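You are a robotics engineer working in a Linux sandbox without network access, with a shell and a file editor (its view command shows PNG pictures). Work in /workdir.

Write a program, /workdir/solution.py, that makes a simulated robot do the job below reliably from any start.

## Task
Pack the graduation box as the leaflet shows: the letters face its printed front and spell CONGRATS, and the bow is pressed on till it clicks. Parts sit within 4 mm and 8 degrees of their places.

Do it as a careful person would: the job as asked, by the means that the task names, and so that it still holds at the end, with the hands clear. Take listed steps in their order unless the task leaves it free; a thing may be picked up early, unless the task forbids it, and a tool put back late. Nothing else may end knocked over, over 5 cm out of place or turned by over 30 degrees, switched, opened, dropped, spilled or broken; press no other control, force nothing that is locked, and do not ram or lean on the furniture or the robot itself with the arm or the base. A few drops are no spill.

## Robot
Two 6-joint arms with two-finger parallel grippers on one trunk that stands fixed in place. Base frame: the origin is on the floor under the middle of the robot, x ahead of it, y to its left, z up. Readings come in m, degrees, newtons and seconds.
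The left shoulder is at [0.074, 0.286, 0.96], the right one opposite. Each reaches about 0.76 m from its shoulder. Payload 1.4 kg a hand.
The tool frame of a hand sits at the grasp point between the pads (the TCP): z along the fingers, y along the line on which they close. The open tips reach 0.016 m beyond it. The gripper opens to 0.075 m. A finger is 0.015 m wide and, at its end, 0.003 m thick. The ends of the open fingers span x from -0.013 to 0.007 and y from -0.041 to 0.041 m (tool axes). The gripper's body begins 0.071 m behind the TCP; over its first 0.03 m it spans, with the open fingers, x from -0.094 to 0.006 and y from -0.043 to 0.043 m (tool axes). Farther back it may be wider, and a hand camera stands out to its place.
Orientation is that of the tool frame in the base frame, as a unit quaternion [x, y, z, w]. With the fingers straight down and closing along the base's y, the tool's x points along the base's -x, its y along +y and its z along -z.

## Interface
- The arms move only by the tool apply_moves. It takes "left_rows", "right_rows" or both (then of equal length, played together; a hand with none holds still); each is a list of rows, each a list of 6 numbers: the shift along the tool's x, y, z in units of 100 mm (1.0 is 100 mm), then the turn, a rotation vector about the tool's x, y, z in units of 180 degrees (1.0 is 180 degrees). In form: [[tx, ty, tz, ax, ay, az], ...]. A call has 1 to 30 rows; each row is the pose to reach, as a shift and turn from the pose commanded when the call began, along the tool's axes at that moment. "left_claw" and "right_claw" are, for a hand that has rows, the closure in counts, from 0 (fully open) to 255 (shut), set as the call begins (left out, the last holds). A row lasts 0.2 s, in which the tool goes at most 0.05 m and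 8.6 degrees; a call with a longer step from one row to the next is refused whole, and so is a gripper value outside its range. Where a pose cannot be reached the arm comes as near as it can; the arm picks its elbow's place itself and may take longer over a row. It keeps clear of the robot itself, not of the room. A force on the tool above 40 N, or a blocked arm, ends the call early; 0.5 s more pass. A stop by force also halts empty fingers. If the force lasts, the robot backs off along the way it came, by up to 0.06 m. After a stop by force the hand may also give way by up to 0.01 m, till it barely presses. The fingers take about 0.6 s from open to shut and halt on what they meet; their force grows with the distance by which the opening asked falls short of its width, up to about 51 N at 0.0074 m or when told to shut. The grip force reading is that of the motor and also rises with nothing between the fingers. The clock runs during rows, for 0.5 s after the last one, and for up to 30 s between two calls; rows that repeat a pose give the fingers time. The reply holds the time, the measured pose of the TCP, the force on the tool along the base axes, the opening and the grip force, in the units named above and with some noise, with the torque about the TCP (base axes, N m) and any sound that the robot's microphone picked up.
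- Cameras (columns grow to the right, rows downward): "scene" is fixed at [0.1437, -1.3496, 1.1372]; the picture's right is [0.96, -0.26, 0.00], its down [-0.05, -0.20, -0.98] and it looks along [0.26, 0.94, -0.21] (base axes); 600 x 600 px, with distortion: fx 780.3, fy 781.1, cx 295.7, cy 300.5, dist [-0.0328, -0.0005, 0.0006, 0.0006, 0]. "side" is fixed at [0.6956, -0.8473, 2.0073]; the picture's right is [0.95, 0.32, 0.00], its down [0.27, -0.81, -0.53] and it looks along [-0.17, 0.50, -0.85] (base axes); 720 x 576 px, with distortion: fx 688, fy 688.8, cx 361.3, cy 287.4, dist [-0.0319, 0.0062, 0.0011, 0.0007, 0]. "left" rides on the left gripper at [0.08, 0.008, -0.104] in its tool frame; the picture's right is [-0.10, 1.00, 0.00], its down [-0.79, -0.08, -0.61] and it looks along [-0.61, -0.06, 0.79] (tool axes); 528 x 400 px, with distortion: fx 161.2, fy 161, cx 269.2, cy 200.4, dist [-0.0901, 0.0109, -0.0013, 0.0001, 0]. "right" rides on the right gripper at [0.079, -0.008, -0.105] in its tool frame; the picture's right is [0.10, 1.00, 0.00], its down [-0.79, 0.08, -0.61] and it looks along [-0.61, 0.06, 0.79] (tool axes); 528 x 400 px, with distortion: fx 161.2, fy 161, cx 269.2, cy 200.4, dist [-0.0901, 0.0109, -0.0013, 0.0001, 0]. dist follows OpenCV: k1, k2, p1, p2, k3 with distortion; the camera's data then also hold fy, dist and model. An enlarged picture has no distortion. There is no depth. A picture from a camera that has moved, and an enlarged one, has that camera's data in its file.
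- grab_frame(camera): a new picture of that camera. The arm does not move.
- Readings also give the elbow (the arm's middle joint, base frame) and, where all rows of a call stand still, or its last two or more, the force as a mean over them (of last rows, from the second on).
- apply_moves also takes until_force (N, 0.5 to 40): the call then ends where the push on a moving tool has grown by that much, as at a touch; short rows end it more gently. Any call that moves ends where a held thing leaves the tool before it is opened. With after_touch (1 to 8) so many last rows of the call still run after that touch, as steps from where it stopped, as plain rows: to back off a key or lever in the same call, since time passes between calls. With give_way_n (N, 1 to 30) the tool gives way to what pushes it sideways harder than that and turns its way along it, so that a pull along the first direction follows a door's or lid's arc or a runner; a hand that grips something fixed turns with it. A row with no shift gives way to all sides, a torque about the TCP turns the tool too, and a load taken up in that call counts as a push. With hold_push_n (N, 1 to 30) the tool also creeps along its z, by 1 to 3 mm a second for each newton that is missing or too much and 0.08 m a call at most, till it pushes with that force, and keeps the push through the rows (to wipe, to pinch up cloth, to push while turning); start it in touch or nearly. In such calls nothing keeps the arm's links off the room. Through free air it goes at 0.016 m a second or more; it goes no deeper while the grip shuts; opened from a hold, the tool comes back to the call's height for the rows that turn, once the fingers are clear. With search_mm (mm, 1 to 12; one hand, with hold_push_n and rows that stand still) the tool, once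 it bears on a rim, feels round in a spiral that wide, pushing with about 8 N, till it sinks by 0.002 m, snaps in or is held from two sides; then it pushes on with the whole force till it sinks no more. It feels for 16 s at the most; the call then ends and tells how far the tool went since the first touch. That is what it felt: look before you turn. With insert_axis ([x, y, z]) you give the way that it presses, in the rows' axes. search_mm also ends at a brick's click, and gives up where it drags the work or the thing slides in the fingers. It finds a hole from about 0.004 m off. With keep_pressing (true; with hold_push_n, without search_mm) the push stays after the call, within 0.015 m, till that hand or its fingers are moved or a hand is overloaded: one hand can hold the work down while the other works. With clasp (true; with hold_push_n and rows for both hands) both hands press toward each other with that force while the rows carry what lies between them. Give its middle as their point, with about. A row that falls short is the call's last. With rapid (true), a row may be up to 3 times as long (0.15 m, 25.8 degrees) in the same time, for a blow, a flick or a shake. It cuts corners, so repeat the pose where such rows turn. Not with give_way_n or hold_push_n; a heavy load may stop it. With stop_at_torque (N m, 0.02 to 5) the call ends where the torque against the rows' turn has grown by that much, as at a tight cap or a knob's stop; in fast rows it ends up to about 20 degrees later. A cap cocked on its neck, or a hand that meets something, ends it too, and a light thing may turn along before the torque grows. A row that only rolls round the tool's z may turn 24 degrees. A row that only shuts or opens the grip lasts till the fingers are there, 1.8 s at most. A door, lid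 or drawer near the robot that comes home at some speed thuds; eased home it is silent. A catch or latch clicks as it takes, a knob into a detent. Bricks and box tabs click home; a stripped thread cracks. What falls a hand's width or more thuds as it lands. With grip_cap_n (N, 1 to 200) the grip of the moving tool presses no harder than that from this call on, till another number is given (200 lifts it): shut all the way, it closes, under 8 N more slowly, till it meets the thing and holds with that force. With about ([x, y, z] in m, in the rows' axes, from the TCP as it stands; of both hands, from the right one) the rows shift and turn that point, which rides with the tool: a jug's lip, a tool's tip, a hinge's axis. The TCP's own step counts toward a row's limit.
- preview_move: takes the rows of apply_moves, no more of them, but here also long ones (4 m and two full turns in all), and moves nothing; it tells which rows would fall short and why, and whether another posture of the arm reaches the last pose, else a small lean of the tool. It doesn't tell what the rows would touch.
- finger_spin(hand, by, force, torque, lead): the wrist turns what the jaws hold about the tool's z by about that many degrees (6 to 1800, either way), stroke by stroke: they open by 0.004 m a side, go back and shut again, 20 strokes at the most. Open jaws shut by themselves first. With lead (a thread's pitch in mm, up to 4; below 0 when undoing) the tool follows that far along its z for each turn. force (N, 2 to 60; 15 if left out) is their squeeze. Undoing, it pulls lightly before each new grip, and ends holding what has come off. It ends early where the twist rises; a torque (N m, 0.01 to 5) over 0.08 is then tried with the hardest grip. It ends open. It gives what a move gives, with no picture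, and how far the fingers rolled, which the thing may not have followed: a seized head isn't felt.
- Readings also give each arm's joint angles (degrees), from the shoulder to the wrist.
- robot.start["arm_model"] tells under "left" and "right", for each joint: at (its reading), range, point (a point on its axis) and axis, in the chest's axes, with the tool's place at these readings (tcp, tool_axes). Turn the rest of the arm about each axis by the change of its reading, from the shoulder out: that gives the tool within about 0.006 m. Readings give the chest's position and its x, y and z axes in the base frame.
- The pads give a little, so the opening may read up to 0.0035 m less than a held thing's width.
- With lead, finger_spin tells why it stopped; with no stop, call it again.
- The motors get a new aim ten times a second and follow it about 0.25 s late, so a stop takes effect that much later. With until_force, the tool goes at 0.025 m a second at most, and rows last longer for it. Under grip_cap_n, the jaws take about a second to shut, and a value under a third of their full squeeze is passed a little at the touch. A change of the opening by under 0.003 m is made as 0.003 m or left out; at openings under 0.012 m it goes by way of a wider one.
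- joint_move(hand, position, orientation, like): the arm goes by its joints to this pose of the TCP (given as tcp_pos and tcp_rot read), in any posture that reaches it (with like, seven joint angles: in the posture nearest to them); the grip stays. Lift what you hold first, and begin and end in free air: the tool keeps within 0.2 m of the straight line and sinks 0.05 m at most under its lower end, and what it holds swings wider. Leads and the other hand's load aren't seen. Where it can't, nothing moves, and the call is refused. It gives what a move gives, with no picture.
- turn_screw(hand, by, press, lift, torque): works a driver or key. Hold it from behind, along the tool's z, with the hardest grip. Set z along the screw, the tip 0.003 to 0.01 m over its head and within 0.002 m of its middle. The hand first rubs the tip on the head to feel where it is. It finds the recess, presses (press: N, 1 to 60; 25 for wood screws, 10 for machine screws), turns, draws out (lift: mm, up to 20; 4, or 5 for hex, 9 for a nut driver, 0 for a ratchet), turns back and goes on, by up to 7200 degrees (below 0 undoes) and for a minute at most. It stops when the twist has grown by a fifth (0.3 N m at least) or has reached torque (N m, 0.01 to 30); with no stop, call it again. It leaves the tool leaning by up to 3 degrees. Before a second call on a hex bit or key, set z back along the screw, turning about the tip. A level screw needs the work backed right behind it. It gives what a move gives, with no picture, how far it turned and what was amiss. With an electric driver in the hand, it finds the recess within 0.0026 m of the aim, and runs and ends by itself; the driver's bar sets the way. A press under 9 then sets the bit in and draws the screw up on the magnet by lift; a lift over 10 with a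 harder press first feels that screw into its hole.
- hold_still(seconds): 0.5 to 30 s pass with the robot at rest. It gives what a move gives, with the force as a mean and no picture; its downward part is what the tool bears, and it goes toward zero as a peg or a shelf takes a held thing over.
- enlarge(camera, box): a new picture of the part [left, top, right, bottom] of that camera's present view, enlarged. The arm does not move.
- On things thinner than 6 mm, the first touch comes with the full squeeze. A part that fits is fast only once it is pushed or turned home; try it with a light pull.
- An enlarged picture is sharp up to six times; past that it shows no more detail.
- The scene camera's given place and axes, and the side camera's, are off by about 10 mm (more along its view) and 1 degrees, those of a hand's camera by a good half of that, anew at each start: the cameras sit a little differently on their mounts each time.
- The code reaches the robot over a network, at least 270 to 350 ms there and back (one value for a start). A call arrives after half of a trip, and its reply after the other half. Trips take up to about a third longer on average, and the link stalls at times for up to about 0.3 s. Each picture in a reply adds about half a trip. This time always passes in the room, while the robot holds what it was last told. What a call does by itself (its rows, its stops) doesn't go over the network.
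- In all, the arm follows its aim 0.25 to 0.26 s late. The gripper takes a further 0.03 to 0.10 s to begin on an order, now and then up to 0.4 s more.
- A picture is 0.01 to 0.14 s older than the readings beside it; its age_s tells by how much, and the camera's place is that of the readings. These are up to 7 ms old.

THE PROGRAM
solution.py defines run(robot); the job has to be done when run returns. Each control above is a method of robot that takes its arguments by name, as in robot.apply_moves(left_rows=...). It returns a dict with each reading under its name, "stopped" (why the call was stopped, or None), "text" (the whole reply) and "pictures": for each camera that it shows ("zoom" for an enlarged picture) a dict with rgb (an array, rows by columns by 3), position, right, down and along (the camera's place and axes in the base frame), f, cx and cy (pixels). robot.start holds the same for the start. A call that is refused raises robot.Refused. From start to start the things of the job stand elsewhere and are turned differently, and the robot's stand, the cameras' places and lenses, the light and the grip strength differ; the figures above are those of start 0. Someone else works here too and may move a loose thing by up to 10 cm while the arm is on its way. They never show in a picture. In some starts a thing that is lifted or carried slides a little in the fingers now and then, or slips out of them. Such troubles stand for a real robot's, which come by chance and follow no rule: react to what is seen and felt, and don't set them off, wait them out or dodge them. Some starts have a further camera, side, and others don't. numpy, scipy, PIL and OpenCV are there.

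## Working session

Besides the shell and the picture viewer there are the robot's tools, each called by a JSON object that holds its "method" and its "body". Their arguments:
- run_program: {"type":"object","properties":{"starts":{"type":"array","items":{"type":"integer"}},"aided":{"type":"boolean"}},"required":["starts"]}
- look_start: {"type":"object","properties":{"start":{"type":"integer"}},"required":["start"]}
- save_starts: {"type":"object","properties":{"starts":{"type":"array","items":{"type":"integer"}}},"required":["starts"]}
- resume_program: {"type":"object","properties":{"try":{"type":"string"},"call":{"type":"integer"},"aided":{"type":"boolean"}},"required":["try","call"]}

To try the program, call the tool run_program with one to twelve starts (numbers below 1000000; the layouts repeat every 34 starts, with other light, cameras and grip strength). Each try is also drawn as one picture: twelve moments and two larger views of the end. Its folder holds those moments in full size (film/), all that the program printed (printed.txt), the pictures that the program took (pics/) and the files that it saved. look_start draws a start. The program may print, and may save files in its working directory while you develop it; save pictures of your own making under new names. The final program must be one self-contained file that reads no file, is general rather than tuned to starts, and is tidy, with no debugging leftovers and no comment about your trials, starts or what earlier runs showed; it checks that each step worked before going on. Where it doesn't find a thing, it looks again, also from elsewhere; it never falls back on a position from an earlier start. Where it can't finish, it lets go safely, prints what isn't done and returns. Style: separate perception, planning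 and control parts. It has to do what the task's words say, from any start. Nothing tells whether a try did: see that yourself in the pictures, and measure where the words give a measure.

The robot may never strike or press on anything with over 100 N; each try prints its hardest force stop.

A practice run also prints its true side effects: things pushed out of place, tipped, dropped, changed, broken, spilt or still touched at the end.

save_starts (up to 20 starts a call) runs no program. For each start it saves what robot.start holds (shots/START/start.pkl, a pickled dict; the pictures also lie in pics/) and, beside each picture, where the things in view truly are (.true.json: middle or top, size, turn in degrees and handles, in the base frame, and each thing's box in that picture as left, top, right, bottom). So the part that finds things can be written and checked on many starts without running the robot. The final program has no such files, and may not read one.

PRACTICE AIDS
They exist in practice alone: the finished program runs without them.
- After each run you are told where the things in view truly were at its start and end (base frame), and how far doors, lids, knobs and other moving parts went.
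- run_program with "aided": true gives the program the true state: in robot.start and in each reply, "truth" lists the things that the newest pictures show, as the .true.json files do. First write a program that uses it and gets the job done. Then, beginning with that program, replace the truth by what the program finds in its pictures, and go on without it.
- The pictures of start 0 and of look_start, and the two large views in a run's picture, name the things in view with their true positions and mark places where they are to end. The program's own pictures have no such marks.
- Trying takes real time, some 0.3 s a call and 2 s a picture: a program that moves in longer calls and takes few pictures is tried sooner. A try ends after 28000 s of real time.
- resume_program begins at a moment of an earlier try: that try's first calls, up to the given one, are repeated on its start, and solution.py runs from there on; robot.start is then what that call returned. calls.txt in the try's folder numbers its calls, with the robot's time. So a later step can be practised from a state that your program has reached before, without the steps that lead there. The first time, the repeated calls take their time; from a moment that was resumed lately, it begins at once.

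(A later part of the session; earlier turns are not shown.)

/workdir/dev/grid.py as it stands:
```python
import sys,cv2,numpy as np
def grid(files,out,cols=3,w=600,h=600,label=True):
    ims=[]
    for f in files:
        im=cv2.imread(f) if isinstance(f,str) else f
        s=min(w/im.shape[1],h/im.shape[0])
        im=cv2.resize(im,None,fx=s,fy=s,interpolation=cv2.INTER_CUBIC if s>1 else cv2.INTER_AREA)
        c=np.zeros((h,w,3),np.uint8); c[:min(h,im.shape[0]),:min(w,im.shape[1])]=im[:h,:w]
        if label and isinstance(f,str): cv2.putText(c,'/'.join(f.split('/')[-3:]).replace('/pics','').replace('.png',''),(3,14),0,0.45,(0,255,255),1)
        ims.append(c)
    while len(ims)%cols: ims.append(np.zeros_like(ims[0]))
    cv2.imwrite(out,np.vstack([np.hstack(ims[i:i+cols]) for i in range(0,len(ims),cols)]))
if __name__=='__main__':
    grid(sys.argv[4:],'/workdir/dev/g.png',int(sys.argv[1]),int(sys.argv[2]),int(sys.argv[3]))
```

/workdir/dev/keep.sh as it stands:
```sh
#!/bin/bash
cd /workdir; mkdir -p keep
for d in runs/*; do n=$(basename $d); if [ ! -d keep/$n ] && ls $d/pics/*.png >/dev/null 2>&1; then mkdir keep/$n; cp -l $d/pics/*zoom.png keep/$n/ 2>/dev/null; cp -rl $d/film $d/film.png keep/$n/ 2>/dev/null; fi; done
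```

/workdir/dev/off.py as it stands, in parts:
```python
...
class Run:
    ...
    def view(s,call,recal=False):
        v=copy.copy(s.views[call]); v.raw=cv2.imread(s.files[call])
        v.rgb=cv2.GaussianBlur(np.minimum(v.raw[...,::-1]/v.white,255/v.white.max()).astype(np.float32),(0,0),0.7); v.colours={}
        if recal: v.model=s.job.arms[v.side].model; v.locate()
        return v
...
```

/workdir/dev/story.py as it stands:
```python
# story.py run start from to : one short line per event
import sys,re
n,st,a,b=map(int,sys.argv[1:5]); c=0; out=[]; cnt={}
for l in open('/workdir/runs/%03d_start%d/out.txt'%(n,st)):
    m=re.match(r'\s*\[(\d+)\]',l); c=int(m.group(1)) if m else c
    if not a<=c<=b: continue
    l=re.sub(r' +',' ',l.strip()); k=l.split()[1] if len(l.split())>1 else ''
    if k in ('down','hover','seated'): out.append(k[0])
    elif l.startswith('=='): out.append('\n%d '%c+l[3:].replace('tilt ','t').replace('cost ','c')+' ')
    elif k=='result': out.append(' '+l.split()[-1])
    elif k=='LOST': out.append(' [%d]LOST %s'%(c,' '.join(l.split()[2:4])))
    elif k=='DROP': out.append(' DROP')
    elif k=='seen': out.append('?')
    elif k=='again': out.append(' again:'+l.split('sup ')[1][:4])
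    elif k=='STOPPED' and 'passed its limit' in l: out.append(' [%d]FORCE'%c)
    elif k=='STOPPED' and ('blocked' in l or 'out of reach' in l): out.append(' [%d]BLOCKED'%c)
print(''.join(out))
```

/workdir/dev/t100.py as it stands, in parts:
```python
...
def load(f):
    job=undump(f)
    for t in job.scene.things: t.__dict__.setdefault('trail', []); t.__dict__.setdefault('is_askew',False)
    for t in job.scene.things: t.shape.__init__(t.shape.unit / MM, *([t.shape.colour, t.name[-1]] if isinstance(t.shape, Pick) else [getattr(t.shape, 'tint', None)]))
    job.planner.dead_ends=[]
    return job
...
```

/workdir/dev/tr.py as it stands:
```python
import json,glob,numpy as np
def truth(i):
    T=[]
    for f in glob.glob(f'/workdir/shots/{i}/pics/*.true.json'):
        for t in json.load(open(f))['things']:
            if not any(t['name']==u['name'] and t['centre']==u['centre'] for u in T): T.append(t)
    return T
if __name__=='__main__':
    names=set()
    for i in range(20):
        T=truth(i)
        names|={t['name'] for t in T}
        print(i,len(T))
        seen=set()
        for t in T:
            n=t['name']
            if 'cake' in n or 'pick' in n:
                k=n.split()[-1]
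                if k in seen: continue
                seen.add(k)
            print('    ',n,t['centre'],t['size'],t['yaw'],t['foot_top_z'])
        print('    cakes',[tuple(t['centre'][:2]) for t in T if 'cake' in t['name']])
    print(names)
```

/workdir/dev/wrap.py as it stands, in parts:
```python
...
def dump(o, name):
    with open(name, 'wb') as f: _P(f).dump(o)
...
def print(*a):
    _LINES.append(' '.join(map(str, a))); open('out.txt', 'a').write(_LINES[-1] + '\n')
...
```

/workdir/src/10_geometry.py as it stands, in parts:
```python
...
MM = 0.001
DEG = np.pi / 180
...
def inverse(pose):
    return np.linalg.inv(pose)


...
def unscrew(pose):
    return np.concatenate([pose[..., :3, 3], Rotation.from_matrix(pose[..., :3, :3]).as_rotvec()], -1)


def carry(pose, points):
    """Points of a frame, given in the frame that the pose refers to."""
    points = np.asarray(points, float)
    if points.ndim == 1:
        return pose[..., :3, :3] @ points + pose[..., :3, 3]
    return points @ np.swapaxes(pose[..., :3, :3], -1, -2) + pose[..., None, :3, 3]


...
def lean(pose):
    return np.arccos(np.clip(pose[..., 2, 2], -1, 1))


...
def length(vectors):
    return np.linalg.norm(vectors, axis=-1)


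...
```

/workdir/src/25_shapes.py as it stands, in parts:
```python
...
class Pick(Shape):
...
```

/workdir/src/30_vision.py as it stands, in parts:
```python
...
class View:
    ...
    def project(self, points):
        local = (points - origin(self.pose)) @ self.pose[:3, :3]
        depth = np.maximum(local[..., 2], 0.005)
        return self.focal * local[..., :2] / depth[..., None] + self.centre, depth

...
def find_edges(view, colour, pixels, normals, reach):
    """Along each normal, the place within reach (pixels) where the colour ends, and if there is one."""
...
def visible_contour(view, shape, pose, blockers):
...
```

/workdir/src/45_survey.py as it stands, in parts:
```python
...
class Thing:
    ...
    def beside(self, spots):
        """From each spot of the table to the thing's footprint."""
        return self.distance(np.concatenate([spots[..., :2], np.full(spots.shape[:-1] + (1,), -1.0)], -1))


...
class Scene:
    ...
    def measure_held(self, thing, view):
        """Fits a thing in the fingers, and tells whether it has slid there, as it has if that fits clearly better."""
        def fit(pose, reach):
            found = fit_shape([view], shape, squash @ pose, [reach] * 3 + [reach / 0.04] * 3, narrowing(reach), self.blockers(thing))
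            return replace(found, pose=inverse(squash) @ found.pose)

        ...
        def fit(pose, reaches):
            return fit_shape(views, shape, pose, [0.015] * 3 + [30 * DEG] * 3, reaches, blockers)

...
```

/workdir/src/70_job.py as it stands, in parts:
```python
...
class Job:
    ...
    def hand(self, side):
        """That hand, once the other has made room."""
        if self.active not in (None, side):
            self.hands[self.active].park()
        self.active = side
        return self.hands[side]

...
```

View /workdir/dev/g.png

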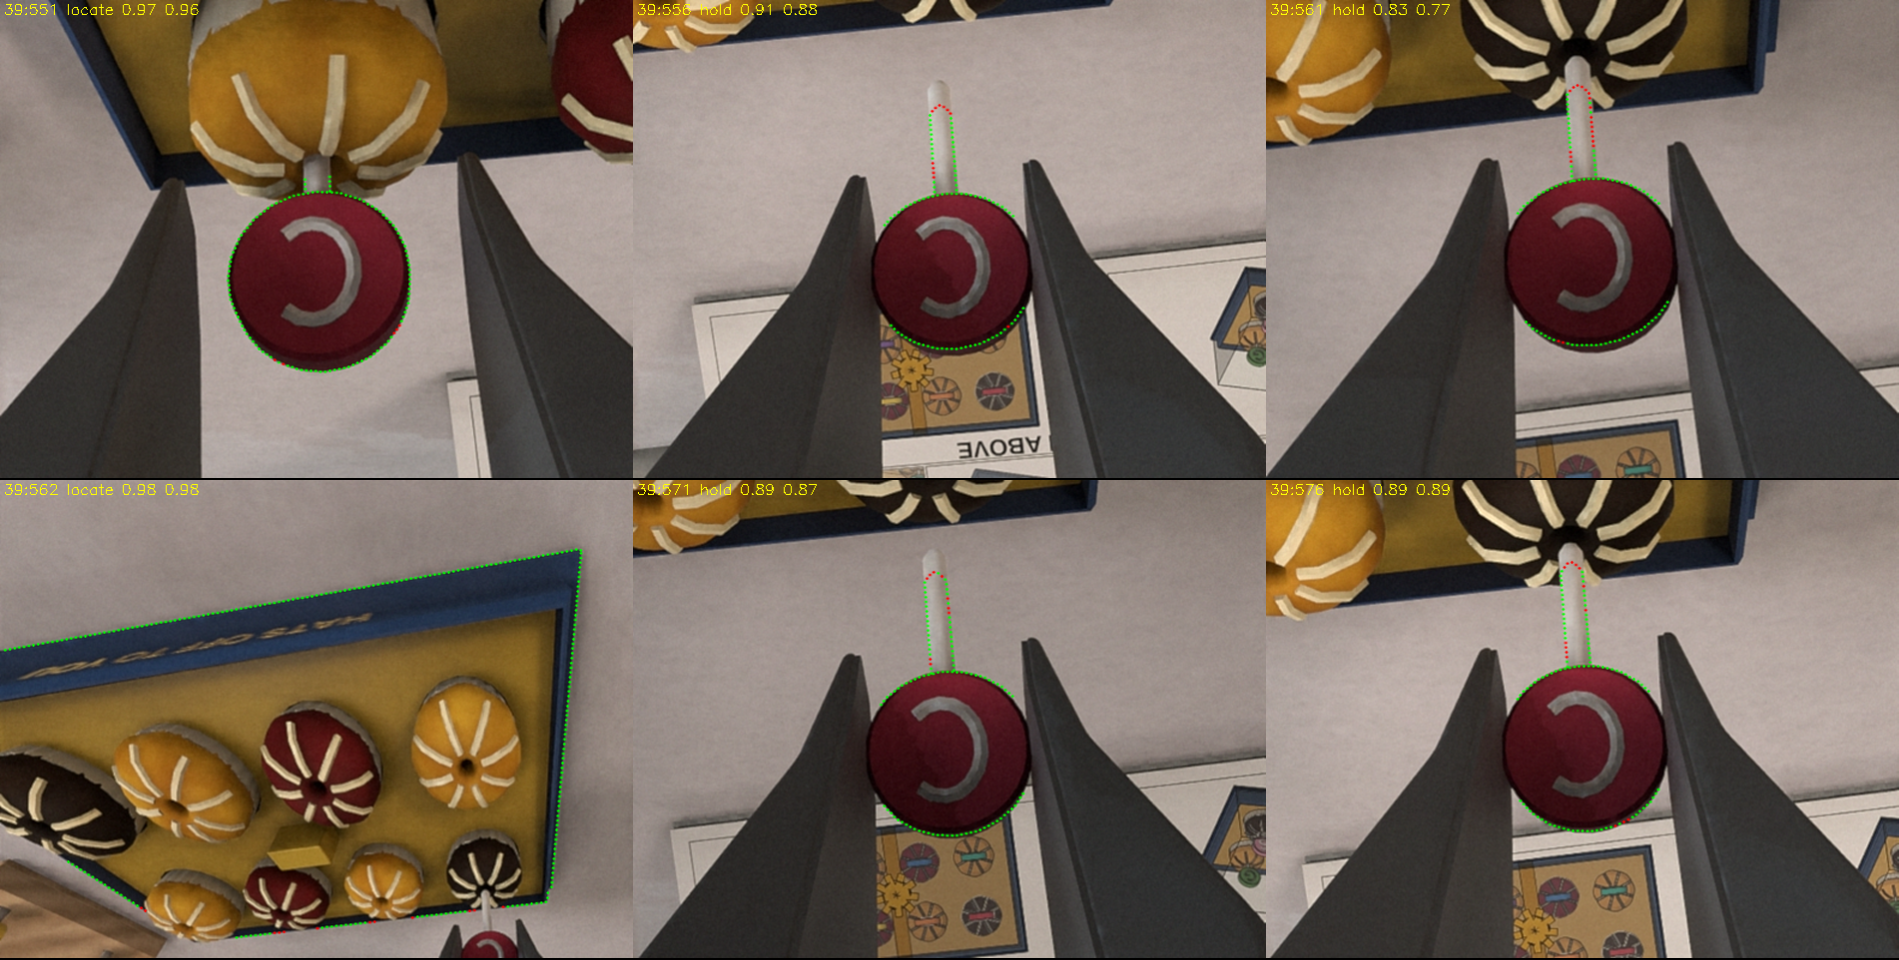

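```bash
cd /workdir; cat src/30_vision.py; cat dev/off.py | head -70
```

```text
# ======================================================================================
# Perception: pictures, edges and the fitting of known shapes
# ======================================================================================

def sample(image, pixels):
    """Interpolated values at an array of pixel positions."""
    flat = np.asarray(pixels, np.float32).reshape(-1, 2)
    grid = np.resize(flat, (len(flat) // 256 + 1, 256, 2)) if len(flat) else np.zeros((1, 1, 2), np.float32)
    values = cv2.remap(image, grid, None, cv2.INTER_LINEAR, borderMode=cv2.BORDER_REPLICATE)
    return values.reshape((-1,) + image.shape[2:])[:len(flat)].reshape(pixels.shape[:-1] + image.shape[2:])


def likeness(rgb, wanted):
    """Falls as the mix of red, green and blue departs from the wanted one, whatever the brightness."""
    mix, wanted = ((colour + 0.01) / (colour + 0.01).sum(-1, keepdims=True) for colour in (rgb, np.array(wanted)))
    purer = unit_length(wanted - 1 / 3)
    miss = mix - wanted - 0.5 * np.maximum((mix - wanted) @ purer, 0)[..., None] * purer
    return -np.log(1 + length(miss) / (0.22 * length(wanted - 1 / 3)))


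def hull(pixels):
    """Indices of the convex outline, in the order that has the outside on the right."""
    return cv2.convexHull(np.asarray(pixels * 16, np.float32), clockwise=False, returnPoints=False).ravel()


def right_of(directions):
    return directions[..., ::-1] * [1, -1] / (length(directions)[..., None] + 1e-12)


def depth_in(polygon, points):
    """How far inside a convex polygon the points lie."""
    normals = right_of(np.roll(polygon, -1, 0) - polygon)
    return np.min(np.sum(polygon * normals, 1) - points @ normals.T, -1)


class View:
    """An undistorted picture of a hand camera, with colours relative to the table's white."""

    def __init__(self, picture, white, joints, lag, gap, model):
        self.rgb = cv2.GaussianBlur(np.minimum(picture["rgb"] / white, 255 / white.max()).astype(np.float32), (0, 0), 0.7)
        self.focal, self.centre = picture["f"], np.array([picture["cx"], picture["cy"]])
        self.size = np.array(self.rgb.shape[1::-1])
        self.joints, self.lag, self.gap, self.model = joints, lag, gap, model
        self.colours = {}
        self.locate()

    def locate(self):
        """Takes the camera's place from the arm's model as it now stands."""
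        self.pose = self.model.camera(self.joints + self.model.play(self.lag))
        self.hand = self.pose @ inverse(self.model.camera_in_hand)

    def project(self, points):
        local = (points - origin(self.pose)) @ self.pose[:3, :3]
        depth = np.maximum(local[..., 2], 0.005)
        return self.focal * local[..., :2] / depth[..., None] + self.centre, depth

    def colour(self, name):
        """For each pixel, how well it matches a named colour or a given (r, g, b)."""
        if name not in self.colours:
            self.colours[name] = (COLOURS[name](self.rgb) if name in COLOURS else likeness(self.rgb, name)).astype(np.float32)
        return self.colours[name]

    def contains(self, pixels):
        return np.all((pixels > 3) & (pixels < self.size - 4), -1)

    def mask(self, solids, grow):
        mask = np.zeros(self.rgb.shape[:2], np.uint8)
        for solid in solids:
            pixels = np.clip(self.project(solid)[0], -4000, 4000)
            cv2.fillConvexPoly(mask, np.round(pixels[hull(pixels)]).astype(np.int32), 1)
        return cv2.dilate(mask, np.ones((2 * grow + 1,) * 2, np.uint8))

    def shows(self, pixels):
        """Whether the pixels are in the picture and not taken up by the hand."""
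        if "hand" not in self.colours:
            body = lattice([-0.1, 0.006], [-0.06, 0.06], [-0.042, -0.07])
            solids = [carry(self.hand, solid) for solid in finger_solids(self.gap) + [body]]
            self.colours["hand"] = self.mask(solids, 2 + int(self.focal / 150)).astype(np.float32)
        return self.contains(pixels) & (sample(self.colours["hand"], pixels) < 0.5)


def silhouette(view, pose, solids, covers=(), spacing=4):
    """Points on the joint outline of convex solids, and the outward normals in the picture."""
    outlines = []
    for solid in list(solids) + list(covers):
        solid = part_above(solid, carry(inverse(view.pose) @ pose, solid)[:, 2] - 0.006)
        if len(solid) > 2:
            pixels, depth = view.project(carry(pose, solid))
            order = hull(pixels)
            outlines.append((solid[order], pixels[order], depth[order]))
    points, normals = [np.zeros((0, 3))], [np.zeros((0, 2))]
    for index, (corners, pixels, depth) in enumerate(outlines[:len(solids)]):
        sides = np.roll(pixels, -1, 0) - pixels
        ends = np.r_[0, np.cumsum(length(sides))]
        along = np.arange(spacing / 2, min(ends[-1], 20000), spacing)
        a = np.searchsorted(ends, along) - 1
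        b = (a + 1) % len(corners)
        share = (along - ends[a]) / length(sides)[a]
        spots = pixels[a] + share[:, None] * sides[a]
        keep = view.contains(spots)
        for other, outline in enumerate(outlines):
            if other != index:
                keep &= depth_in(outline[1], spots) < (0.0 if other > index else -0.05)
        share = share * depth[a] / (share * depth[a] + (1 - share) * depth[b])
        points.append((corners[a] + share[:, None] * (corners[b] - corners[a]))[keep])
        normals.append(right_of(sides[a])[keep])
    return np.concatenate(points), np.concatenate(normals)


def picture_normals(view, pose, points, tangents, outward):
    """Normals in the picture of curves in space, on the side to which the outward vectors point."""
    pixels = view.project(carry(pose, points))[0]
    normals = right_of(view.project(carry(pose, points + 0.1 * MM * tangents))[0] - pixels)
    side = np.sum((view.project(carry(pose, points + 0.1 * MM * outward))[0] - pixels) * normals, 1)
    return normals * np.where(side < 0, -1, 1)[:, None]


def find_edges(view, colour, pixels, normals, reach):
    """Along each normal, the place within reach (pixels) where the colour ends, and if there is one."""
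    steps = np.arange(-np.ceil(reach) - 3, np.ceil(reach) + 4)
    profile = sample(view.colour(colour), pixels[:, None] + steps[:, None] * normals[:, None])
    fall = (profile[:, :-6] + profile[:, 1:-5] + profile[:, 2:-4]
            - profile[:, 4:-2] - profile[:, 5:-1] - profile[:, 6:]) / 3
    fall = np.minimum(length(fall), 0.5 + 0.1 * length(fall)) if fall.ndim == 3 else fall
    best = np.argmax(fall - 0.25 * (steps[3:-3] / reach) ** 2, 1)
    offset = steps[3:-3][best]
    steps = np.arange(-3.5, 3.6, 0.5)
    colours = sample(view.rgb, pixels[:, None] + (offset[:, None] + steps)[..., None] * normals[:, None])
    contrast = colours[:, :3].mean(1) - colours[:, -3:].mean(1)
    slope = np.maximum(-np.diff(np.einsum("ntc,nc->nt", colours, contrast), axis=1), 0)
    slope = np.maximum(slope - 0.4 * slope.max(1, keepdims=True), 0) + 1e-12
    offset = offset + slope @ (steps[:-1] + 0.25) / slope.sum(1)
    return pixels + offset[:, None] * normals, fall[np.arange(len(best)), best] > 0.35


@dataclass
class Fit:
    """A pose, the share of the contour's points that lie on edges, and that share for its ends or its sides alone."""

    pose: np.ndarray
    information: np.ndarray
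    support: float
    weakest: float
    points: int

    @property
    def trust(self):
        """A long thing that has been shifted lengthways still fits well at its sides."""
        return min(self.support, self.weakest + 0.2)

    @property
    def evidence(self):
        """For comparing attitudes, which show more or less of the contour."""
        return (self.support - 0.35) * self.points


def visible_contour(view, shape, pose, blockers):
    for points, normals, colour in shape.contour(view, pose):
        world = carry(pose, points)
        pixels = view.project(world)[0]
        keep = view.contains(pixels) if shape.is_hand else view.shows(pixels)
        for blocker in blockers:
            keep &= ~blocker.hides(origin(view.pose), world)
        if keep.any():
            yield points[keep], normals[keep], colour


def fit_shape(views, shape, pose, spread, reaches, blockers=(), prior=None):
    """Moves the shape onto the edges of the pictures.

    The spread is how far it may differ from the prior, in its own axes. Each of the reaches is
    one round, in which edges are looked for that far from the shape's contour.
    """
    prior = pose if prior is None else prior
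    stiffness = np.diag(1 / np.square(spread))
    for reach in reaches:
        matches = []
        for view in views:
            for points, normals, colour in visible_contour(view, shape, pose, blockers):
                pixels, depth = view.project(carry(pose, points))
                edges, found = find_edges(view, colour, pixels, normals, max(2.5, reach * view.focal / depth.mean()))
                matches.append((view, points, normals, edges, found))
        for _ in range(3):
            information, pull = np.zeros((6, 6)), stiffness @ unscrew(inverse(pose) @ prior)
            outward, close = np.zeros((0, 3)), np.zeros(0, bool)
            for view, points, normals, edges, found in matches:
                pixels, depth = view.project(carry(pose, points))
                zoom = view.focal / depth
                miss = np.sum((edges - pixels) * normals, 1)
                slope = np.c_[normals, -np.sum(normals * (pixels - view.centre), 1) / view.focal] * zoom[:, None]
                slope = slope @ view.pose[:3, :3].T @ pose[:3, :3]
                noise = 0.35 + zoom * reach / 6
                outward, close = np.r_[outward, slope], np.r_[close, found & (np.abs(miss) < 2 * noise)]
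                slope = np.c_[slope, np.cross(points, slope)]
                weight = found * min(1, 40 / (found.sum() + 1)) / (noise ** 2 + miss ** 2)
                information += slope.T @ (weight[:, None] * slope)
                pull += slope.T @ (weight * miss)
            pose = pose @ screw(np.linalg.solve(information + stiffness, pull))
    ends = np.abs(outward[:, 0]) > np.abs(outward[:, 1])
    weakest = min((close[part].sum() + 2) / (part.sum() + 2) for part in (ends, ~ends))
    return Fit(pose, information, close.sum() / max(len(close), 1), weakest, len(close))


def contrast(views, colour, marked, blank, poses):
    """For each pose, the colour's mean at the marked points less that at the blank ones."""
    means = []
    for points in (marked, blank):
        amount, count = 0.0, 0.2 * len(points)
        for view in views:
            pixels = view.project(carry(poses, points))[0]
            seen = view.shows(pixels)
            amount, count = amount + np.sum(seen * sample(view.colour(colour), pixels), -1), count + seen.sum(-1)
        means.append((amount, count - 0.2 * len(points), count))
    (on, on_count, on_full), (off, off_count, off_full) = means
    trust = np.minimum(on_count / on_full, off_count / off_full)
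    return trust * (on / np.maximum(on_count, 1) - off / np.maximum(off_count, 1))


def climb(score, pose, reach, step, yaw_reach, yaw_step):
    """The pose nearby with the best score, from a coarse grid and a finer one."""
    for spans in ((reach, step, yaw_reach, yaw_step), (step, step / 3, yaw_step, yaw_step / 3)):
        shifts, yaws = (np.arange(-span, span + by / 2, by) for span, by in (spans[:2], spans[2:]))
        x, y, yaw = lattice(shifts, shifts, yaws).T
        poses = pose @ upright(x, y, 0, yaw)
        pose = poses[np.argmax(score(poses))]
    return pose


PLAN_CELL = 3 * MM
PLAN_X, PLAN_Y = np.arange(0.1, 1.0, PLAN_CELL), np.arange(-0.8, 0.8, PLAN_CELL)


def plan_map(views, colour, height):
    """Where the views agree that the colour is at this height; one half where none shows anything."""
    points = lattice(PLAN_X, PLAN_Y, [height])
    layers = []
    for view in views:
        pixels = view.project(points)[0]
        ray = points - origin(view.pose)
        seen = view.shows(pixels) & (length(ray[:, :2]) < -1.9 * ray[:, 2])
        layers.append(np.where(seen, sample(view.colour(colour), pixels), np.nan))
    layers = np.sort(layers, 0)
    lowest = np.take_along_axis(layers, np.isfinite(layers).sum(0, keepdims=True) // 4, 0)
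    return np.nan_to_num(lowest, nan=0.5).astype(np.float32).reshape(len(PLAN_X), len(PLAN_Y))


def candidates(views, shape, table, count=1, allowed=None):
    """The places on the table where the shape's pattern shows best, as (score, pose)."""
    plan = plan_map(views, shape.plan_colour, table + shape.plan_height * shape.unit)
    reach = int(1.25 * shape.radius / PLAN_CELL) + 3
    x, y = np.mgrid[-reach:reach + 1, -reach:reach + 1] * PLAN_CELL / shape.unit
    scores = []
    for yaw in shape.plan_yaws:
        inside, outside = shape.pattern(x * np.cos(yaw) + y * np.sin(yaw), y * np.cos(yaw) - x * np.sin(yaw))
        scores.append(cv2.filter2D(plan, -1, (inside / inside.sum() - outside / outside.sum()).astype(np.float32)))
    score, which, spots = np.max(scores, 0).ravel(), np.argmax(scores, 0).ravel(), lattice(PLAN_X, PLAN_Y)
    if allowed:
        score[~allowed(spots)] = -1
    found = []
    for _ in range(count):
        best = np.argmax(score)
        found.append((float(score[best]), shape.from_plan(views, upright(*spots[best], table, shape.plan_yaws[which[best]]))))
        score[length(spots - spots[best]) < 0.04] = -1
    return found


def patches(views, tint, radius, table, allowed, count=4):
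    """The points at which all views show a patch of that colour and radius best."""
    heights, scores = table + np.arange(4, 115, 10) * MM, []
    distance = np.hypot(*np.mgrid[-15:16, -15:16]) * PLAN_CELL / radius
    inside, ring = distance < 0.9, (distance > 1.2) & (distance < 1.7)
    kernel = (inside / inside.sum() - 0.7 * ring / ring.sum()).astype(np.float32)
    for height in heights:
        pixels = [view.project(lattice(PLAN_X, PLAN_Y, [height]))[0].reshape(len(PLAN_X), -1, 2) for view in views]
        plans = [view.shows(spots) * np.exp(sample(view.colour(tint), spots)) for view, spots in zip(views, pixels)]
        scores.append(np.min([cv2.filter2D(plan, -1, kernel) for plan in plans], 0))
    score, points, found = np.stack(scores, -1).ravel(), lattice(PLAN_X, PLAN_Y, heights), []
    points = points[np.argsort(-score)[:20000]]
    points = points[allowed(points)]
    while len(points) and len(found) < count:
        found.append(points[0])
        points = points[length((points - points[0]) * [1, 1, 0.2]) > 2 * radius]
    return found


class Eye:
    """The camera on one hand."""

    WIDE = (100, 20, 440, 277)
    FINGERS = (180, 150, 360, 286)

    def __init__(self, robot, arm):
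        self.robot, self.arm = robot, arm
        first = robot.start["pictures"][arm.side]
        self.lens = first["f"], np.array([first["cx"], first["cy"]]), first["dist"]
        self.size = np.array(first["rgb"].shape[1::-1])
        self.mount = inverse(arm.reading) @ self.stated_pose(first)
        arm.model.mount = arm.model.camera_in_hand = self.mount
        self.tints, self.level = [], 180.0

    @staticmethod
    def stated_pose(picture):
        pose = shift(*picture["position"])
        pose[:3, :3] = Rotation.from_matrix(np.c_[picture["right"], picture["down"], picture["along"]]).as_matrix()
        return pose

    def look(self, box=WIDE):
        picture = self.robot.enlarge(camera=self.arm.side, box=[int(edge) for edge in box])["pictures"]["zoom"]
        joints = self.arm.model.backward(self.stated_pose(picture) @ inverse(self.mount))
        return View(picture, self.white(picture["rgb"]), joints, self.arm.lag, self.arm.gap, self.arm.model)

    def white(self, rgb):
        """The table's colour in this picture: the camera's tint at the picture's exposure."""
        pixels = cv2.resize(np.asarray(rgb, np.float32), None, fx=0.25, fy=0.25, interpolation=cv2.INTER_AREA).reshape(-1, 3)
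        if len(self.tints) < 15:
            usable = pixels[pixels.max(1) < 245]
            bright = np.median(usable[usable.min(1) >= np.percentile(usable.min(1), 70)], 0)
            self.tints.append(bright / bright.mean())
        tint = np.median(self.tints, 0)
        plain = pixels / tint
        plain = plain[(saturation(plain) < 0.05) & (plain.min(1) > 90)]
        if len(plain) > 0.03 * len(pixels):
            self.level = np.percentile(plain.mean(1), 65)
        return (tint * self.level).astype(np.float32)

    def look_at(self, points):
        """A picture that is filled by the points."""
        focal, centre, distortion = self.lens
        local = carry(inverse(self.arm.model.camera(self.arm.joints)), points)
        rays = np.clip(local[:, :2] / np.maximum(local[:, 2:], 0.01), -1.5, 1.5)
        radius = np.sum(rays ** 2, 1, keepdims=True)
        pixels = centre + focal * rays * (1 + distortion[0] * radius + distortion[1] * radius ** 2)
        low, high = pixels.min(0), pixels.max(0)
        half = self.size / 2 * np.clip(np.max((high - low) / self.size), 1 / 6, 0.68)
        middle = np.clip((low + high) / 2, half, self.size - half)
        return self.look(np.r_[middle - half, middle + half])
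# offline helpers: loads the current sources and a run's views
import glob,os,sys,numpy as np,cv2,copy,time
exec(''.join(open(f).read() for f in sorted(glob.glob('/workdir/src/[0-8]*.py')))+open('/workdir/dev/wrap.py').read())
sys.path.insert(0,'/workdir/dev'); os.system('/workdir/dev/keep.sh')
from grid import grid
from tr import truth
np.set_printoptions(precision=3,suppress=True,linewidth=170)
def rundir(n,st): return '/workdir/runs/%03d_start%d'%(n,st)
class Run:
    def __init__(s,n,st):
        s.d=rundir(n,st); s.st=st; L=undump(s.d+'/log.pkl'); s.views={v.call:v for v in L['views']}; s.moves=L['moves']; s.log=L['log']; s.notes=L.get('notes')
        s.files=sorted([f for f in glob.glob(s.d.replace('/runs/','/keep/')+'/*_zoom.png')],key=lambda f:int(os.path.basename(f).split('_')[0]))
        s.files=dict(zip(sorted(s.views),s.files[-len(s.views):]))
        s.job=undump(s.d+'/job.pkl') if os.path.exists(s.d+'/job.pkl') else None
    def view(s,call,recal=False):
        v=copy.copy(s.views[call]); v.raw=cv2.imread(s.files[call])
        v.rgb=cv2.GaussianBlur(np.minimum(v.raw[...,::-1]/v.white,255/v.white.max()).astype(np.float32),(0,0),0.7); v.colours={}
        if recal: v.model=s.job.arms[v.side].model; v.locate()
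        return v
def overlay(v,items,up=1.2,label=None):
    im=cv2.resize(v.raw,None,fx=up,fy=up,interpolation=cv2.INTER_CUBIC)
    for it in items:
        shape,pose=it[:2]; col=it[2] if len(it)>2 else (0,0,255)
        for p,n,c in (visible_contour(v,shape,pose,()) if hasattr(shape,'contour') else [(shape,0,0)]):
            for q in v.project(carry(pose,p))[0]:
                if abs(q).max()<3000: cv2.circle(im,tuple(np.round((q+0.5)*up*4-2).astype(int)),3,col,-1,cv2.LINE_AA,2)
    cv2.putText(im,label or '%d %s'%(v.call,v.side),(3,14),0,0.5,(0,255,255),1)
    return im
def show(ims,cols=3,w=634,h=479): grid(ims,'/workdir/dev/g.png',cols,w,h)
SETS=sorted([(22,15),(22,17),(22,3),(22,14),(21,1),(21,7)]+[(24,i) for i in (0,2,4,5,6,8,9,10,11,12)],key=lambda x:x[1])
def survey(n,st):
    R=Run(n,st); return R,[R.view(v.call,True) for v in R.job.views],R.job.calibration
def survey(n,st):
    R=Run(n,st); f=sorted(glob.glob(R.d+'/job*.pkl'),key=os.path.getmtime)[0]; R.job=undump(f); return R,[R.view(v.call,True) for v in R.job.views],R.job.calibration
del print
```

```bash
cd /workdir/dev; ls ../runs | tail -40 | tr '\n' ' '; for r in "64 15" "64 2" "64 14" "65 14" "66 9" "66 19" "68 53" "71 86" "71 51" "71 41"; do echo "== $r"; python story.py $r 0 2000 | grep -E "pick" | cut -c1-150; done
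```

```text
052_start8 053_start8 054_start8 055_start2 055_start8 056_start10 057_start10 057_start8 058_start10 058_start8 059_start2 059_start8 060_start2 061_start2 061_start8 062_start12 062_start13 062_start16 062_start8 063_start0 063_start12 063_start14 063_start42 064_start14 064_start15 064_start2 064_start9 065_start14 066_start17 066_start18 066_start19 066_start9 068_start52 068_start53 069_start52 070_start53 071_start39 071_start41 071_start51 071_start86 == 64 15
500 pick C right t36 c3.3 d [521]LOST chocolate cake again:0.98hhhhss
568 pick O right t32 c2.2 dhhshss True
621 pick N right t28 c1.9 dhss True
653 pick G right t24 c1.6 dhhhss True
697 pick R right t28 c1.7 dhhss True
735 pick A right t24 c1.3 dhss True
767 pick T right t20 c0.8 dhss True
799 pick S right t16 c0.5 dhhhss True
== 64 2
431 pick C right t8 c0.6 dhss True
465 pick O right t12 c0.8 dhss True
497 pick N right t20 c1.6 dhhhss True
541 pick G right t28 c2.7 dhss True
573 pick R right t20 c0.8 dhhss True
611 pick A right t24 c1.5 dhss True
643 pick T right t32 c2.3 dhss True
675 pick S right t40 c3.7 dhhhss True
== 64 14
441 pick C right t48 c5.9 dhhss True
479 pick O right t40 c3.9 dhhshhshhhsh [570]LOST lemon cake again:0.99hhss
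606 pick N right t32 c2.5 dhhshhhhss True
677 pick G right t28 c1.8 dhhss True
715 pick R right t40 c3.9 dhhhhss True
765 pick A right t28 c2.2 dhss True
797 pick T right t20 c1.3 dhss True
829 pick S right t16 c0.7 dhhhhss True
891 pick N right t36 c1.5 d
906 pick G right t32 c1.0 d
922 pick R left t24 c0.7 d
== 65 14
891 pick N right t36 c1.5 d
906 pick G right t32 c1.0 d
922 pick R left t24 c0.7 d
== 66 9
594 pick C left t52 c5.6 dhhss True
632 pick O right t52 c5.8 dhhss True
672 pick N left t36 c3.1 dhhhss True
720 pick G right t32 c2.5 d DROP [740]LOST pick G? again:0.87
748 pick G right t94 c7.4 lean 89 hand 8 -> table lean 90 d [762]LOST pick G? again:0.99
770 pick G right t66 c10.9 lean 89 hand -24 -> lemon cake lean 0 dddhh [810]LOST lemon cake again:0.98? again:0.85hhhhshs [872]LOST pick G? again:0.96
880 pick G right t70 c13.6 lean 90 hand -24 -> lemon cake lean 0 ddd
901 pick G right t91 c8.1 lean 94 hand 0 -> table lean 90 dhs False
926 pick G right t54 c5.9 lean 89 hand -36 -> lemon cake lean 0 dhss True
959 pick R right t54 c7.4 dhhhhshhhshhshhshshshhhs [1127]LOST lemon cake again:0.97? again:0.86hhhhshhhhhshhshshhhss
1284 pick R left t4 c2.1 dhhhss True
1331 pick A right t40 c4.4 d DROP [1348]LOST pick A? again:0.83
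1356 pick A left t44 c3.8 dhss True
1391 pick T right t28 c2.4 dhhhhhhhhss [1472]LOST pick T again:0.97? again:1.00
1486 pick T left t55 c7.8 lean 89 hand -35 -> lemon cake lean 0 dhhhhshs [1544]LOST pick T? again:0.94
1552 pick T left t94 c8.8 lean 90 hand 8 -> table lean 90 dhs False
1575 pick T left t48 c9.2 lean 90 hand 44 -> lemon cake lean 0 dhss False
1608 pick T right t28 c2.3 dhss True
1644 pick S right t20 c1.6 d DROP [1659]LOST pick S? again:0.92
1667 pick S right t20 c1.7 dhhhhss True
1728 pick O left t16 c0.4 d
1747 pick R left t4 c0.1 d
1763 pick T left t8 c0.4 d
1791 pick N left t20 c0.7 d
1806 pick G left t28 c1.1 d
1822 pick T left t8 c0.4 d
== 66 19
601 pick C right t54 c6.0 dhhhshsshhhshshshshhhhhss False
776 pick C left t16 c2.5 dhss True
811 pick O right t48 c4.4 d DROP [831]LOST pick O? again:0.99
839 pick O right t73 c11.2 lean 90 hand 32 -> table lean 90 dhs False
862 pick O right t50 c9.2 lean 89 hand 48 -> lemon cake lean 0 dhsshhhss False
925 pick O left t24 c1.5 dhhhss True
972 pick N right t40 c3.4 dhss True
1006 pick G right t36 c2.7 d [1020]LOST pick G? again:0.34? again:0.43 again:0.29 again:0.43??? again:0.89
1056 pick G right t103 c8.3 lean 74 hand 27 -> table lean 74 dhs False
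1080 pick G right t52 c8.2 lean 67 hand -15 -> chocolate cake lean 0 dd [1099]FORCE
1100 pick G right t53 c9.6 lean 68 hand -15 -> chocolate cake lean 0 dhhshhhhhhhshhhshhshhhhss False
1279 pick G left t44 c4.8 dhss True
1313 pick R right t44 c4.1 dhhss False
1359 pick R right t44 c3.9 dhhhss [1403]LOST pick R again:0.92? again:0.94
== 68 53
467 pick C right t20 c5.5 dhhhss False
513 pick C left t24 c1.9 dhss True
547 pick O right t20 c5.7 dhss False
581 pick O left t24 c1.9 dhss True
615 pick N right t28 c5.0 dhhhhss True
667 pick G right t28 c2.3 dhss True
699 pick R right t20 c2.9 dhss False
731 pick R left t24 c1.9 dhss True
765 pick A right t28 c4.1 dhss True
799 pick T right t28 c1.8 dhhhss True
843 pick S right t20 c1.0 dhss True
887 pick N left t28 c1.1 d
905 pick R left t4 c0.2 d
921 pick A left t8 c0.4 d
== 71 86
476 pick G right t20 c1.1 dhhhss True
520 pick O right t16 c0.8 dhhss True
558 pick N right t16 c0.7 dhss True
590 pick C right t16 c0.7 dhhhss True
634 pick S right t20 c4.9 dhhss True
672 pick R right t24 c2.0 dhhshhss True
731 pick T right t28 c1.9 dhhhss True
775 pick A right t28 c1.4 dhhss True
== 71 51
504 pick C right t32 c6.6 dhss True
539 pick O right t28 c2.5 dhhhhhhss False
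606 pick O right t28 c2.0 dhhhss True
649 pick N right t24 c1.5 dhss True
681 pick G right t20 c1.2 dhhhhss True
731 pick R right t28 c2.1 dhhss True
769 pick A right t20 c1.0 dhhhss True
813 pick T right t12 c0.7 dhhhss True
857 pick S right t8 c0.4 dhhhhhss True
925 pick R left t8 c0.6 d
== 71 41
514 pick G right t20 c0.9 dhhhhss True
566 pick C right t16 c0.6 dhss True
598 pick N right t16 c0.6 dhhss True
636 pick O right t16 c0.6 dhss True
668 pick S right t28 c1.9 dhss True
700 pick T right t28 c1.6 dhhhss True
744 pick R right t28 c1.5 dhss True
776 pick A right t28 c1.4 dhhss [811]LOST red velvet again:0.98? again:0.90hhhshhss
939 pick A right t32 c1.1 d
```

```bash
cd /workdir/dev; ls ../keep | tr '\n' ' '; df -h /workdir | tail -1; cat keep.sh; sed -n 1,200p wrap.py
```

```text
002_start0 026_start12 027_start12 028_start12 029_start12 030_start12 030_start2 031_start12 031_start2 032_start0 032_start46 033_start46 034_start46 035_start46 036_start46 037_start0 038_start0 038_start1 038_start3 038_start4 039_start3 040_start3 041_start37 042_start3 043_start1 043_start15 043_start4 043_start5 043_start6 043_start7 043_start8 043_start9 044_start1 044_start15 044_start3 044_start5 044_start6 044_start7 044_start8 044_start9 045_start3 046_start3 047_start3 048_start1 048_start10 048_start11 048_start14 048_start2 048_start3 048_start5 048_start8 049_start3 050_start2 050_start8 051_start2 051_start8 052_start8 053_start8 054_start8 055_start2 055_start8 056_start10 057_start10 057_start8 058_start10 058_start8 059_start2 059_start8 060_start2 061_start2 061_start8 062_start12 062_start13 062_start16 062_start8 063_start0 063_start12 063_start14 063_start42 064_start14 064_start15 064_start2 064_start9 065_start14 066_start17 066_start18 066_start19 066_start9 068_start52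 068_start53 069_start52 070_start53 071_start39 071_start41 071_start51 071_start86 /dev/vda        252G   11G   71G  14% /
#!/bin/bash
cd /workdir; mkdir -p keep
for d in runs/*; do n=$(basename $d); if [ ! -d keep/$n ] && ls $d/pics/*.png >/dev/null 2>&1; then mkdir keep/$n; cp -l $d/pics/*zoom.png keep/$n/ 2>/dev/null; cp -rl $d/film $d/film.png keep/$n/ 2>/dev/null; fi; done


# ---------------- development wrapper ----------------
import pickle as _pk, time as _time, copy as _copy
class Spy:
    def __init__(s, robot):
        s._r = robot; s.start = robot.start; s.Refused = robot.Refused; s.n = 0; s.log = []
    def __getattr__(s, name):
        if name.startswith('__'): raise AttributeError(name)
        def call(**kw):
            s.n += 1
            r = getattr(s._r, name)(**kw)
            e = {k: v for k, v in r.items() if k != 'pictures'}
            if r.get('pictures'): e['cam'] = {k: v for k, v in r['pictures']['zoom'].items() if k != 'rgb'}
            s.log.append((s.n, name, kw, e))
            extra = [l for l in r['text'].split('\n') if not l.startswith(('clock', 'left', 'right', 'chest', 'force stops', 'stops so far'))] if name != 'enlarge' else []
            if r.get('stopped') or extra: print('  [%d] STOPPED %s' % (s.n, [x[:70] for x in extra]))
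            if (r.get('stopped') or extra) and 'grip_cap_n' not in kw and any(np.any(v) for k, v in kw.items() if 'rows' in k): _b.print('[%d] %s' % (s.n, str(r['stopped'] or extra).split(': ')[-1][:22]), end='; ')
            return r
        return call
class _P(_pk.Pickler):
    def persistent_id(s, o): return 'robot' if isinstance(o, Spy) else None
    def reducer_override(s, o):
        if isinstance(o, type) and o.__name__ in globals() and globals()[o.__name__] is o and o.__module__ == Spy.__module__:
            return eval, ("__import__('builtins')._G['%s']" % o.__name__,)
        if isinstance(o, View):
            d = dict(o.__dict__); d['rgb'] = None; d['colours'] = {}
            return object.__new__, (View,), d
        return NotImplemented
import builtins as _b; _b._G = globals()
def dump(o, name):
    with open(name, 'wb') as f: _P(f).dump(o)
def undump(name, robot=None):
    u = type('U', (_pk.Unpickler,), dict(persistent_load=lambda s, p: robot))(open(name, 'rb')); return u.load()
VIEWS = []
_look = Eye.look
def _look2(self, box=Eye.WIDE):
    v = _look(self, box); v.call = self.robot.n; v.side = self.arm.side; v.white = (np.median(self.tints, 0) * self.level).astype(np.float32)
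    c = _copy.copy(v); c.rgb = None; c.colours = {}; VIEWS.append(c); return v
Eye.look = _look2
MOVES = []
_follow = Arm.follow
def _follow2(self, path, free=True, **o):
    q0 = self.joints; r = _follow(self, path, free, **o)
    MOVES.append(dict(call=self.robot.n, side=self.side, q0=q0, goal=np.array(path[-1]), q=self.joints, cmd=self.command, free=free, stopped=r)); return r
Arm.follow = _follow2
def finish(spy):
    dump(dict(views=VIEWS, moves=MOVES, log=spy.log), 'log.pkl')
NOTES = []
def _truth(spy, thing):
    col = dict(zip(LETTERS, 'red orange yellow green teal blue purple pink'.split()))
    nm = col[thing.name[-1]] + ' letter' if thing.name.startswith('pick') else thing.name.replace(' cake', ' bite')
    T = [t for t in spy.log[-1][3].get('truth', []) if nm in t['name']]
    return min(T, key=lambda t: length(np.array(t['centre']) - thing.middle)) if T else None
def describe(thing, mv):
    if not mv.seat or not (thing.is_askew or not mv.seat.base.shape): return ''
    h = thing.pose @ mv.grasp
    return 'lean %d hand %d -> %s lean %d' % (lean(thing.pose) / DEG, np.arctan2(-h[2, 0], -h[2, 2]) / DEG, mv.seat.base.name, lean(mv.seat.pose) / DEG)
def note(kind, thing, a, b):
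    spy = _b._SPY; f = lambda v: ' '.join('%5.1f' % x for x in v)
    if isinstance(b, Fit):
        d = unscrew(b.pose @ inverse(thing.pose)); d[:3] = origin(b.pose) - origin(thing.pose)
        t = _truth(spy, thing); e = ''
        if t: e = ' | truth ' + f((carry(b.pose, [0, 0, (t['foot_top_z'][1] - t['foot_top_z'][0]) / 2]) - t['centre']) / MM) + ' yaw %.1f' % (wrap(heading(b.pose) - t['yaw'] * DEG - np.pi / 2, np.pi / 4 if 'cake' in thing.name else np.pi) / DEG)
        NOTES.append(dict(kind=kind, name=thing.name, shape=thing.shape, before=thing.pose.copy(), fit=b, calls=[v.call for v in a], truth=t, blockers=[(o.shape, o.pose.copy()) for o in _b._JOB.scene.others(thing)]))
        print('[%d] %-7s %-10s sup %.2f n %3d d %s | %s%s' % (spy.n, kind, thing.name[:10], b.support, b.points, f(d[:3] / MM), f(d[3:] / DEG), e))
    elif kind == 'miss': print('[%d] miss    %-10s max %.1f z %s' % (spy.n, thing.name[:10], length(a[:, :2]).max() / MM, f([a[:, 2].min() / MM, a[:, 2].max() / MM]))); NOTES.append(dict(kind=kind, name=thing.name, call=spy.n, miss=a))
    elif kind == 'stand':
        t = _truth(spy, thing); B = _truth(spy, _b._JOB.scene.box); e = ''
        if t and B: e = 'truth ' + f(carry(inverse(upright(*B['centre'], B['yaw'] * DEG)), t['centre'])[:2] / MM - np.array(SLOTS[LETTERS.index(thing.name[-1])]) * max(B['size']) / .278) + ' tilt %d' % t['tilt']
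        print('[%d] stand   %-10s %s yaw %.1f %s' % (spy.n, thing.name, f(carry(inverse(a), b)[:2] / MM), wrap(heading(thing.pose) - heading(a), np.pi) / DEG, e))
    elif kind == 'seen': print('[%d] seen    %s' % (spy.n, thing.name), ['%.2f/%d/%d' % (x.support, x.points, lean(x.pose) / DEG) for x in b], (lambda t: t and t['tilt'])(_truth(spy, thing)))
    elif kind == 'lost': print('[%d] LOST %s' % (spy.n, thing.name)); _b.print('[%d] lost %s' % (spy.n, thing.name), end='; ')
    elif kind == 'move': print('==', thing.name, a.side, 'tilt %d cost %.1f' % (round((np.pi - lean(a.grasp)) / DEG), a.cost), describe(thing, a))
    elif kind == 'result':
        m = inverse(a.pose) @ thing.pose; print('[%d] result  %-10s %s yaw %.1f %s' % (spy.n, thing.name[:10], f(origin(m) / MM), wrap(heading(m), np.pi) / DEG, a.holds(thing))); snapshot(spy, _b._JOB)
    else:
        p = PAD; az = b.model.azimuth(origin(a)); d = turn(Z, -az)[:3, :3] @ (carry(b.pose, p) - carry(a, p)); r = turn(Z, -az)[:3, :3] @ unscrew(b.pose @ inverse(a))[3:]
        NOTES.append(dict(kind=kind, name=thing.name, d=d, r=r, call=spy.n, joints=b.joints, gap=b.gap))
        print('[%d] %-7s %-10s err %s | %s gap %.1f grip %.1f F %s J3 %d' % (spy.n, kind, thing.name[:10], f(d / MM), f(r / DEG), b.gap / MM, b.reply[b.side + '_gripper_force'], f(b.reply[b.side + '_force']), b.joints[2] / DEG))
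def finish(spy):
    dump(dict(views=VIEWS, moves=MOVES, log=spy.log, notes=NOTES), 'log.pkl')
def snapshot(spy, job):
    job.box_views = []; dump(job, 'job%d.pkl' % spy.n)
_LINES = []
def print(*a):
    _LINES.append(' '.join(map(str, a))); open('out.txt', 'a').write(_LINES[-1] + '\n')
def resume(robot):
    """Continues from a snapshot if this is a resumed try."""
    spy = _b._SPY = Spy(robot); np.set_printoptions(precision=1, suppress=True, linewidth=170)
    if robot.start['clock'] > 1:
        import io, base64, zlib
        u = type('U', (_pk.Unpickler,), dict(persistent_load=lambda s, p: spy))(io.BytesIO(zlib.decompress(base64.b85decode(SNAP)))); job = u.load(); spy.n = SNAP_N
        for arm in job.arms.values(): arm.note(robot.start); arm.__dict__.setdefault('weight', 0.0)
        _b._JOB = job; job.planner.__dict__.setdefault('dead_ends', [])
        for t in job.scene.things: t.__dict__.setdefault('false_alarms', 0)
        for t in job.seats.values(): t.__dict__.setdefault('attitude', np.eye(4))
        for t in job.scene.things: t.shape.__init__(t.shape.unit / MM, *([t.shape.colour, t.name[-1]] if isinstance(t.shape, Pick) else [getattr(t.shape, 'tint', None)]))
    else:
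        job = _b._JOB = Job(spy); job.calibrate(); job.survey(); del job.to_do[:2]; snapshot(spy, job)
    return spy, job
```

```bash
cd /workdir/dev; cp -r ../src ../src_bak_071; cat > t130.py <<'EOF'
# t130.py tag: replays all in-hand fits of picks with the present source; saves to t130_<tag>.pkl
from off import *
import pickle, multiprocessing as mp
def grasps_of(R):
    out=[];cur=None;stage='up'
    for x in R.notes:
        if x['kind']=='gripped': cur=[]; out.append((x['name'],cur)); stage='up'
        elif x['kind'] in('hover','seated'): stage=x['kind']
        elif x['kind']=='hold' and cur is not None: cur.append(dict(x,stage=stage)); stage='up'
    return [(n,c) for n,c in out if c and n.startswith('pick')]
class FakeScene(Scene):
    def __init__(s): pass
    def blockers(s,t): return [o for o in s.bl if o.beside(t.middle) < t.shape.radius + 0.1]
def tip_found(v,sh,pose,bl):
    F=[]
    for p,nn,col in visible_contour(v,sh,pose,bl):
        px,d=v.project(carry(pose,p)); e,f=find_edges(v,col,px,nn,max(2.5,MM*v.focal/d.mean())); f&=length(e-px)<2*(0.35+v.focal/d*MM/6)
        F+=list(f[p[:,2]<1.9*sh.unit])
    return np.mean(F) if F else np.nan
def one(a):
    n,st=a; R=Run(n,st); rows=[]
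    for name,ns in grasps_of(R):
        usual=None
        for x in ns[:14]:
            c=x['calls'][-1]; v=R.view(c); S=FakeScene(); S.bl=[Thing('',s,p) for s,p in x['blockers']]
            sh=Pick(x['shape'].unit/MM,x['shape'].colour,name[-1])
            if usual is None: usual=inverse(v.hand)@x['before']; first=usual
            th=Thing(name,sh,v.hand@usual); fit,slid=S.measure_held(th,v)
            if slid and fit.support>0.4: usual=inverse(v.hand)@fit.pose
            t=x['truth']
            rows.append(dict(n=n,st=st,c=c,L=name[-1],tilt=180-lean(inverse(first))/DEG,sup=fit.support,slid=slid,lean=lean(fit.pose)/DEG,true=t['tilt'] if t else np.nan,
               stage=x['stage'],pose=fit.pose,tip=tip_found(v,sh,fit.pose,S.blockers(th)),d=unscrew(inverse(first)@inverse(v.hand)@fit.pose)[3:]/DEG,unit=sh.unit,col=sh.colour))
    return rows
runs=[(62,12),(62,16),(64,15),(64,2),(64,14),(66,19),(66,9),(68,53),(71,39),(71,41),(71,51),(71,86)]
if __name__=='__main__':
    cv2.setNumThreads(1)
    rows=sum(mp.Pool(2).map(one,runs,1),[]); pickle.dump(rows,open('t130_%s.pkl'%sys.argv[1],'wb'))
EOF
cat > t131.py <<'EOF'
import pickle,sys,numpy as np
for tag in sys.argv[1:]:
    rows=[r for r in pickle.load(open('t130_%s.pkl'%tag,'rb')) if r['lean']<60]
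    print('==',tag,len(rows))
    for lo,hi in ((0,22),(22,34),(34,70)):
      for stage in (('up',),('hover',),('seated',)):
        r=[x for x in rows if lo<=x['tilt']<hi and x['stage'] in stage]
        e=np.array([abs(x['lean']-x['true']) for x in r if x['true']<60]); tp=np.array([x['tip'] for x in r]); tp=tp[np.isfinite(tp)]
        print(' %2d-%2d %-6s n%3d err %.1f p90 %.1f >5: %2d >9: %2d | sup %.2f slid %2d tip missing %d/%d'%(lo,hi,stage[0],len(r),e.mean(),np.percentile(e,90),(e>5).sum(),(e>9).sum(),np.mean([x['sup'] for x in r]),sum(x['slid'] for x in r),(tp<0.3).sum(),len(tp)))
EOF
export OMP_NUM_THREADS=1; time python t130.py base; python t131.py base
```

```text
== base 602
  0-22 up     n 43 err 1.2 p90 2.0 >5:  0 >9:  0 | sup 0.96 slid  4 tip missing 1/42
  0-22 hover  n 85 err 1.2 p90 1.9 >5:  0 >9:  0 | sup 0.96 slid  0 tip missing 0/78
  0-22 seated n 86 err 0.5 p90 1.0 >5:  0 >9:  0 | sup 0.97 slid  0 tip missing 0/0
 22-34 up     n 46 err 2.5 p90 3.8 >5:  3 >9:  3 | sup 0.91 slid  5 tip missing 8/46
 22-34 hover  n 91 err 2.6 p90 2.9 >5:  6 >9:  6 | sup 0.93 slid  3 tip missing 6/91
 22-34 seated n 79 err 1.6 p90 1.4 >5:  4 >9:  4 | sup 0.96 slid  2 tip missing 0/0
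 34-70 up     n 39 err 2.3 p90 5.4 >5:  4 >9:  1 | sup 0.88 slid  9 tip missing 7/34
 34-70 hover  n 85 err 2.6 p90 6.0 >5: 10 >9:  2 | sup 0.91 slid  8 tip missing 11/68
 34-70 seated n 48 err 2.7 p90 6.2 >5:  7 >9:  3 | sup 0.93 slid  1 tip missing 0/6
real	2m15.581s
user	3m57.982s
sys	0m1.587s
```

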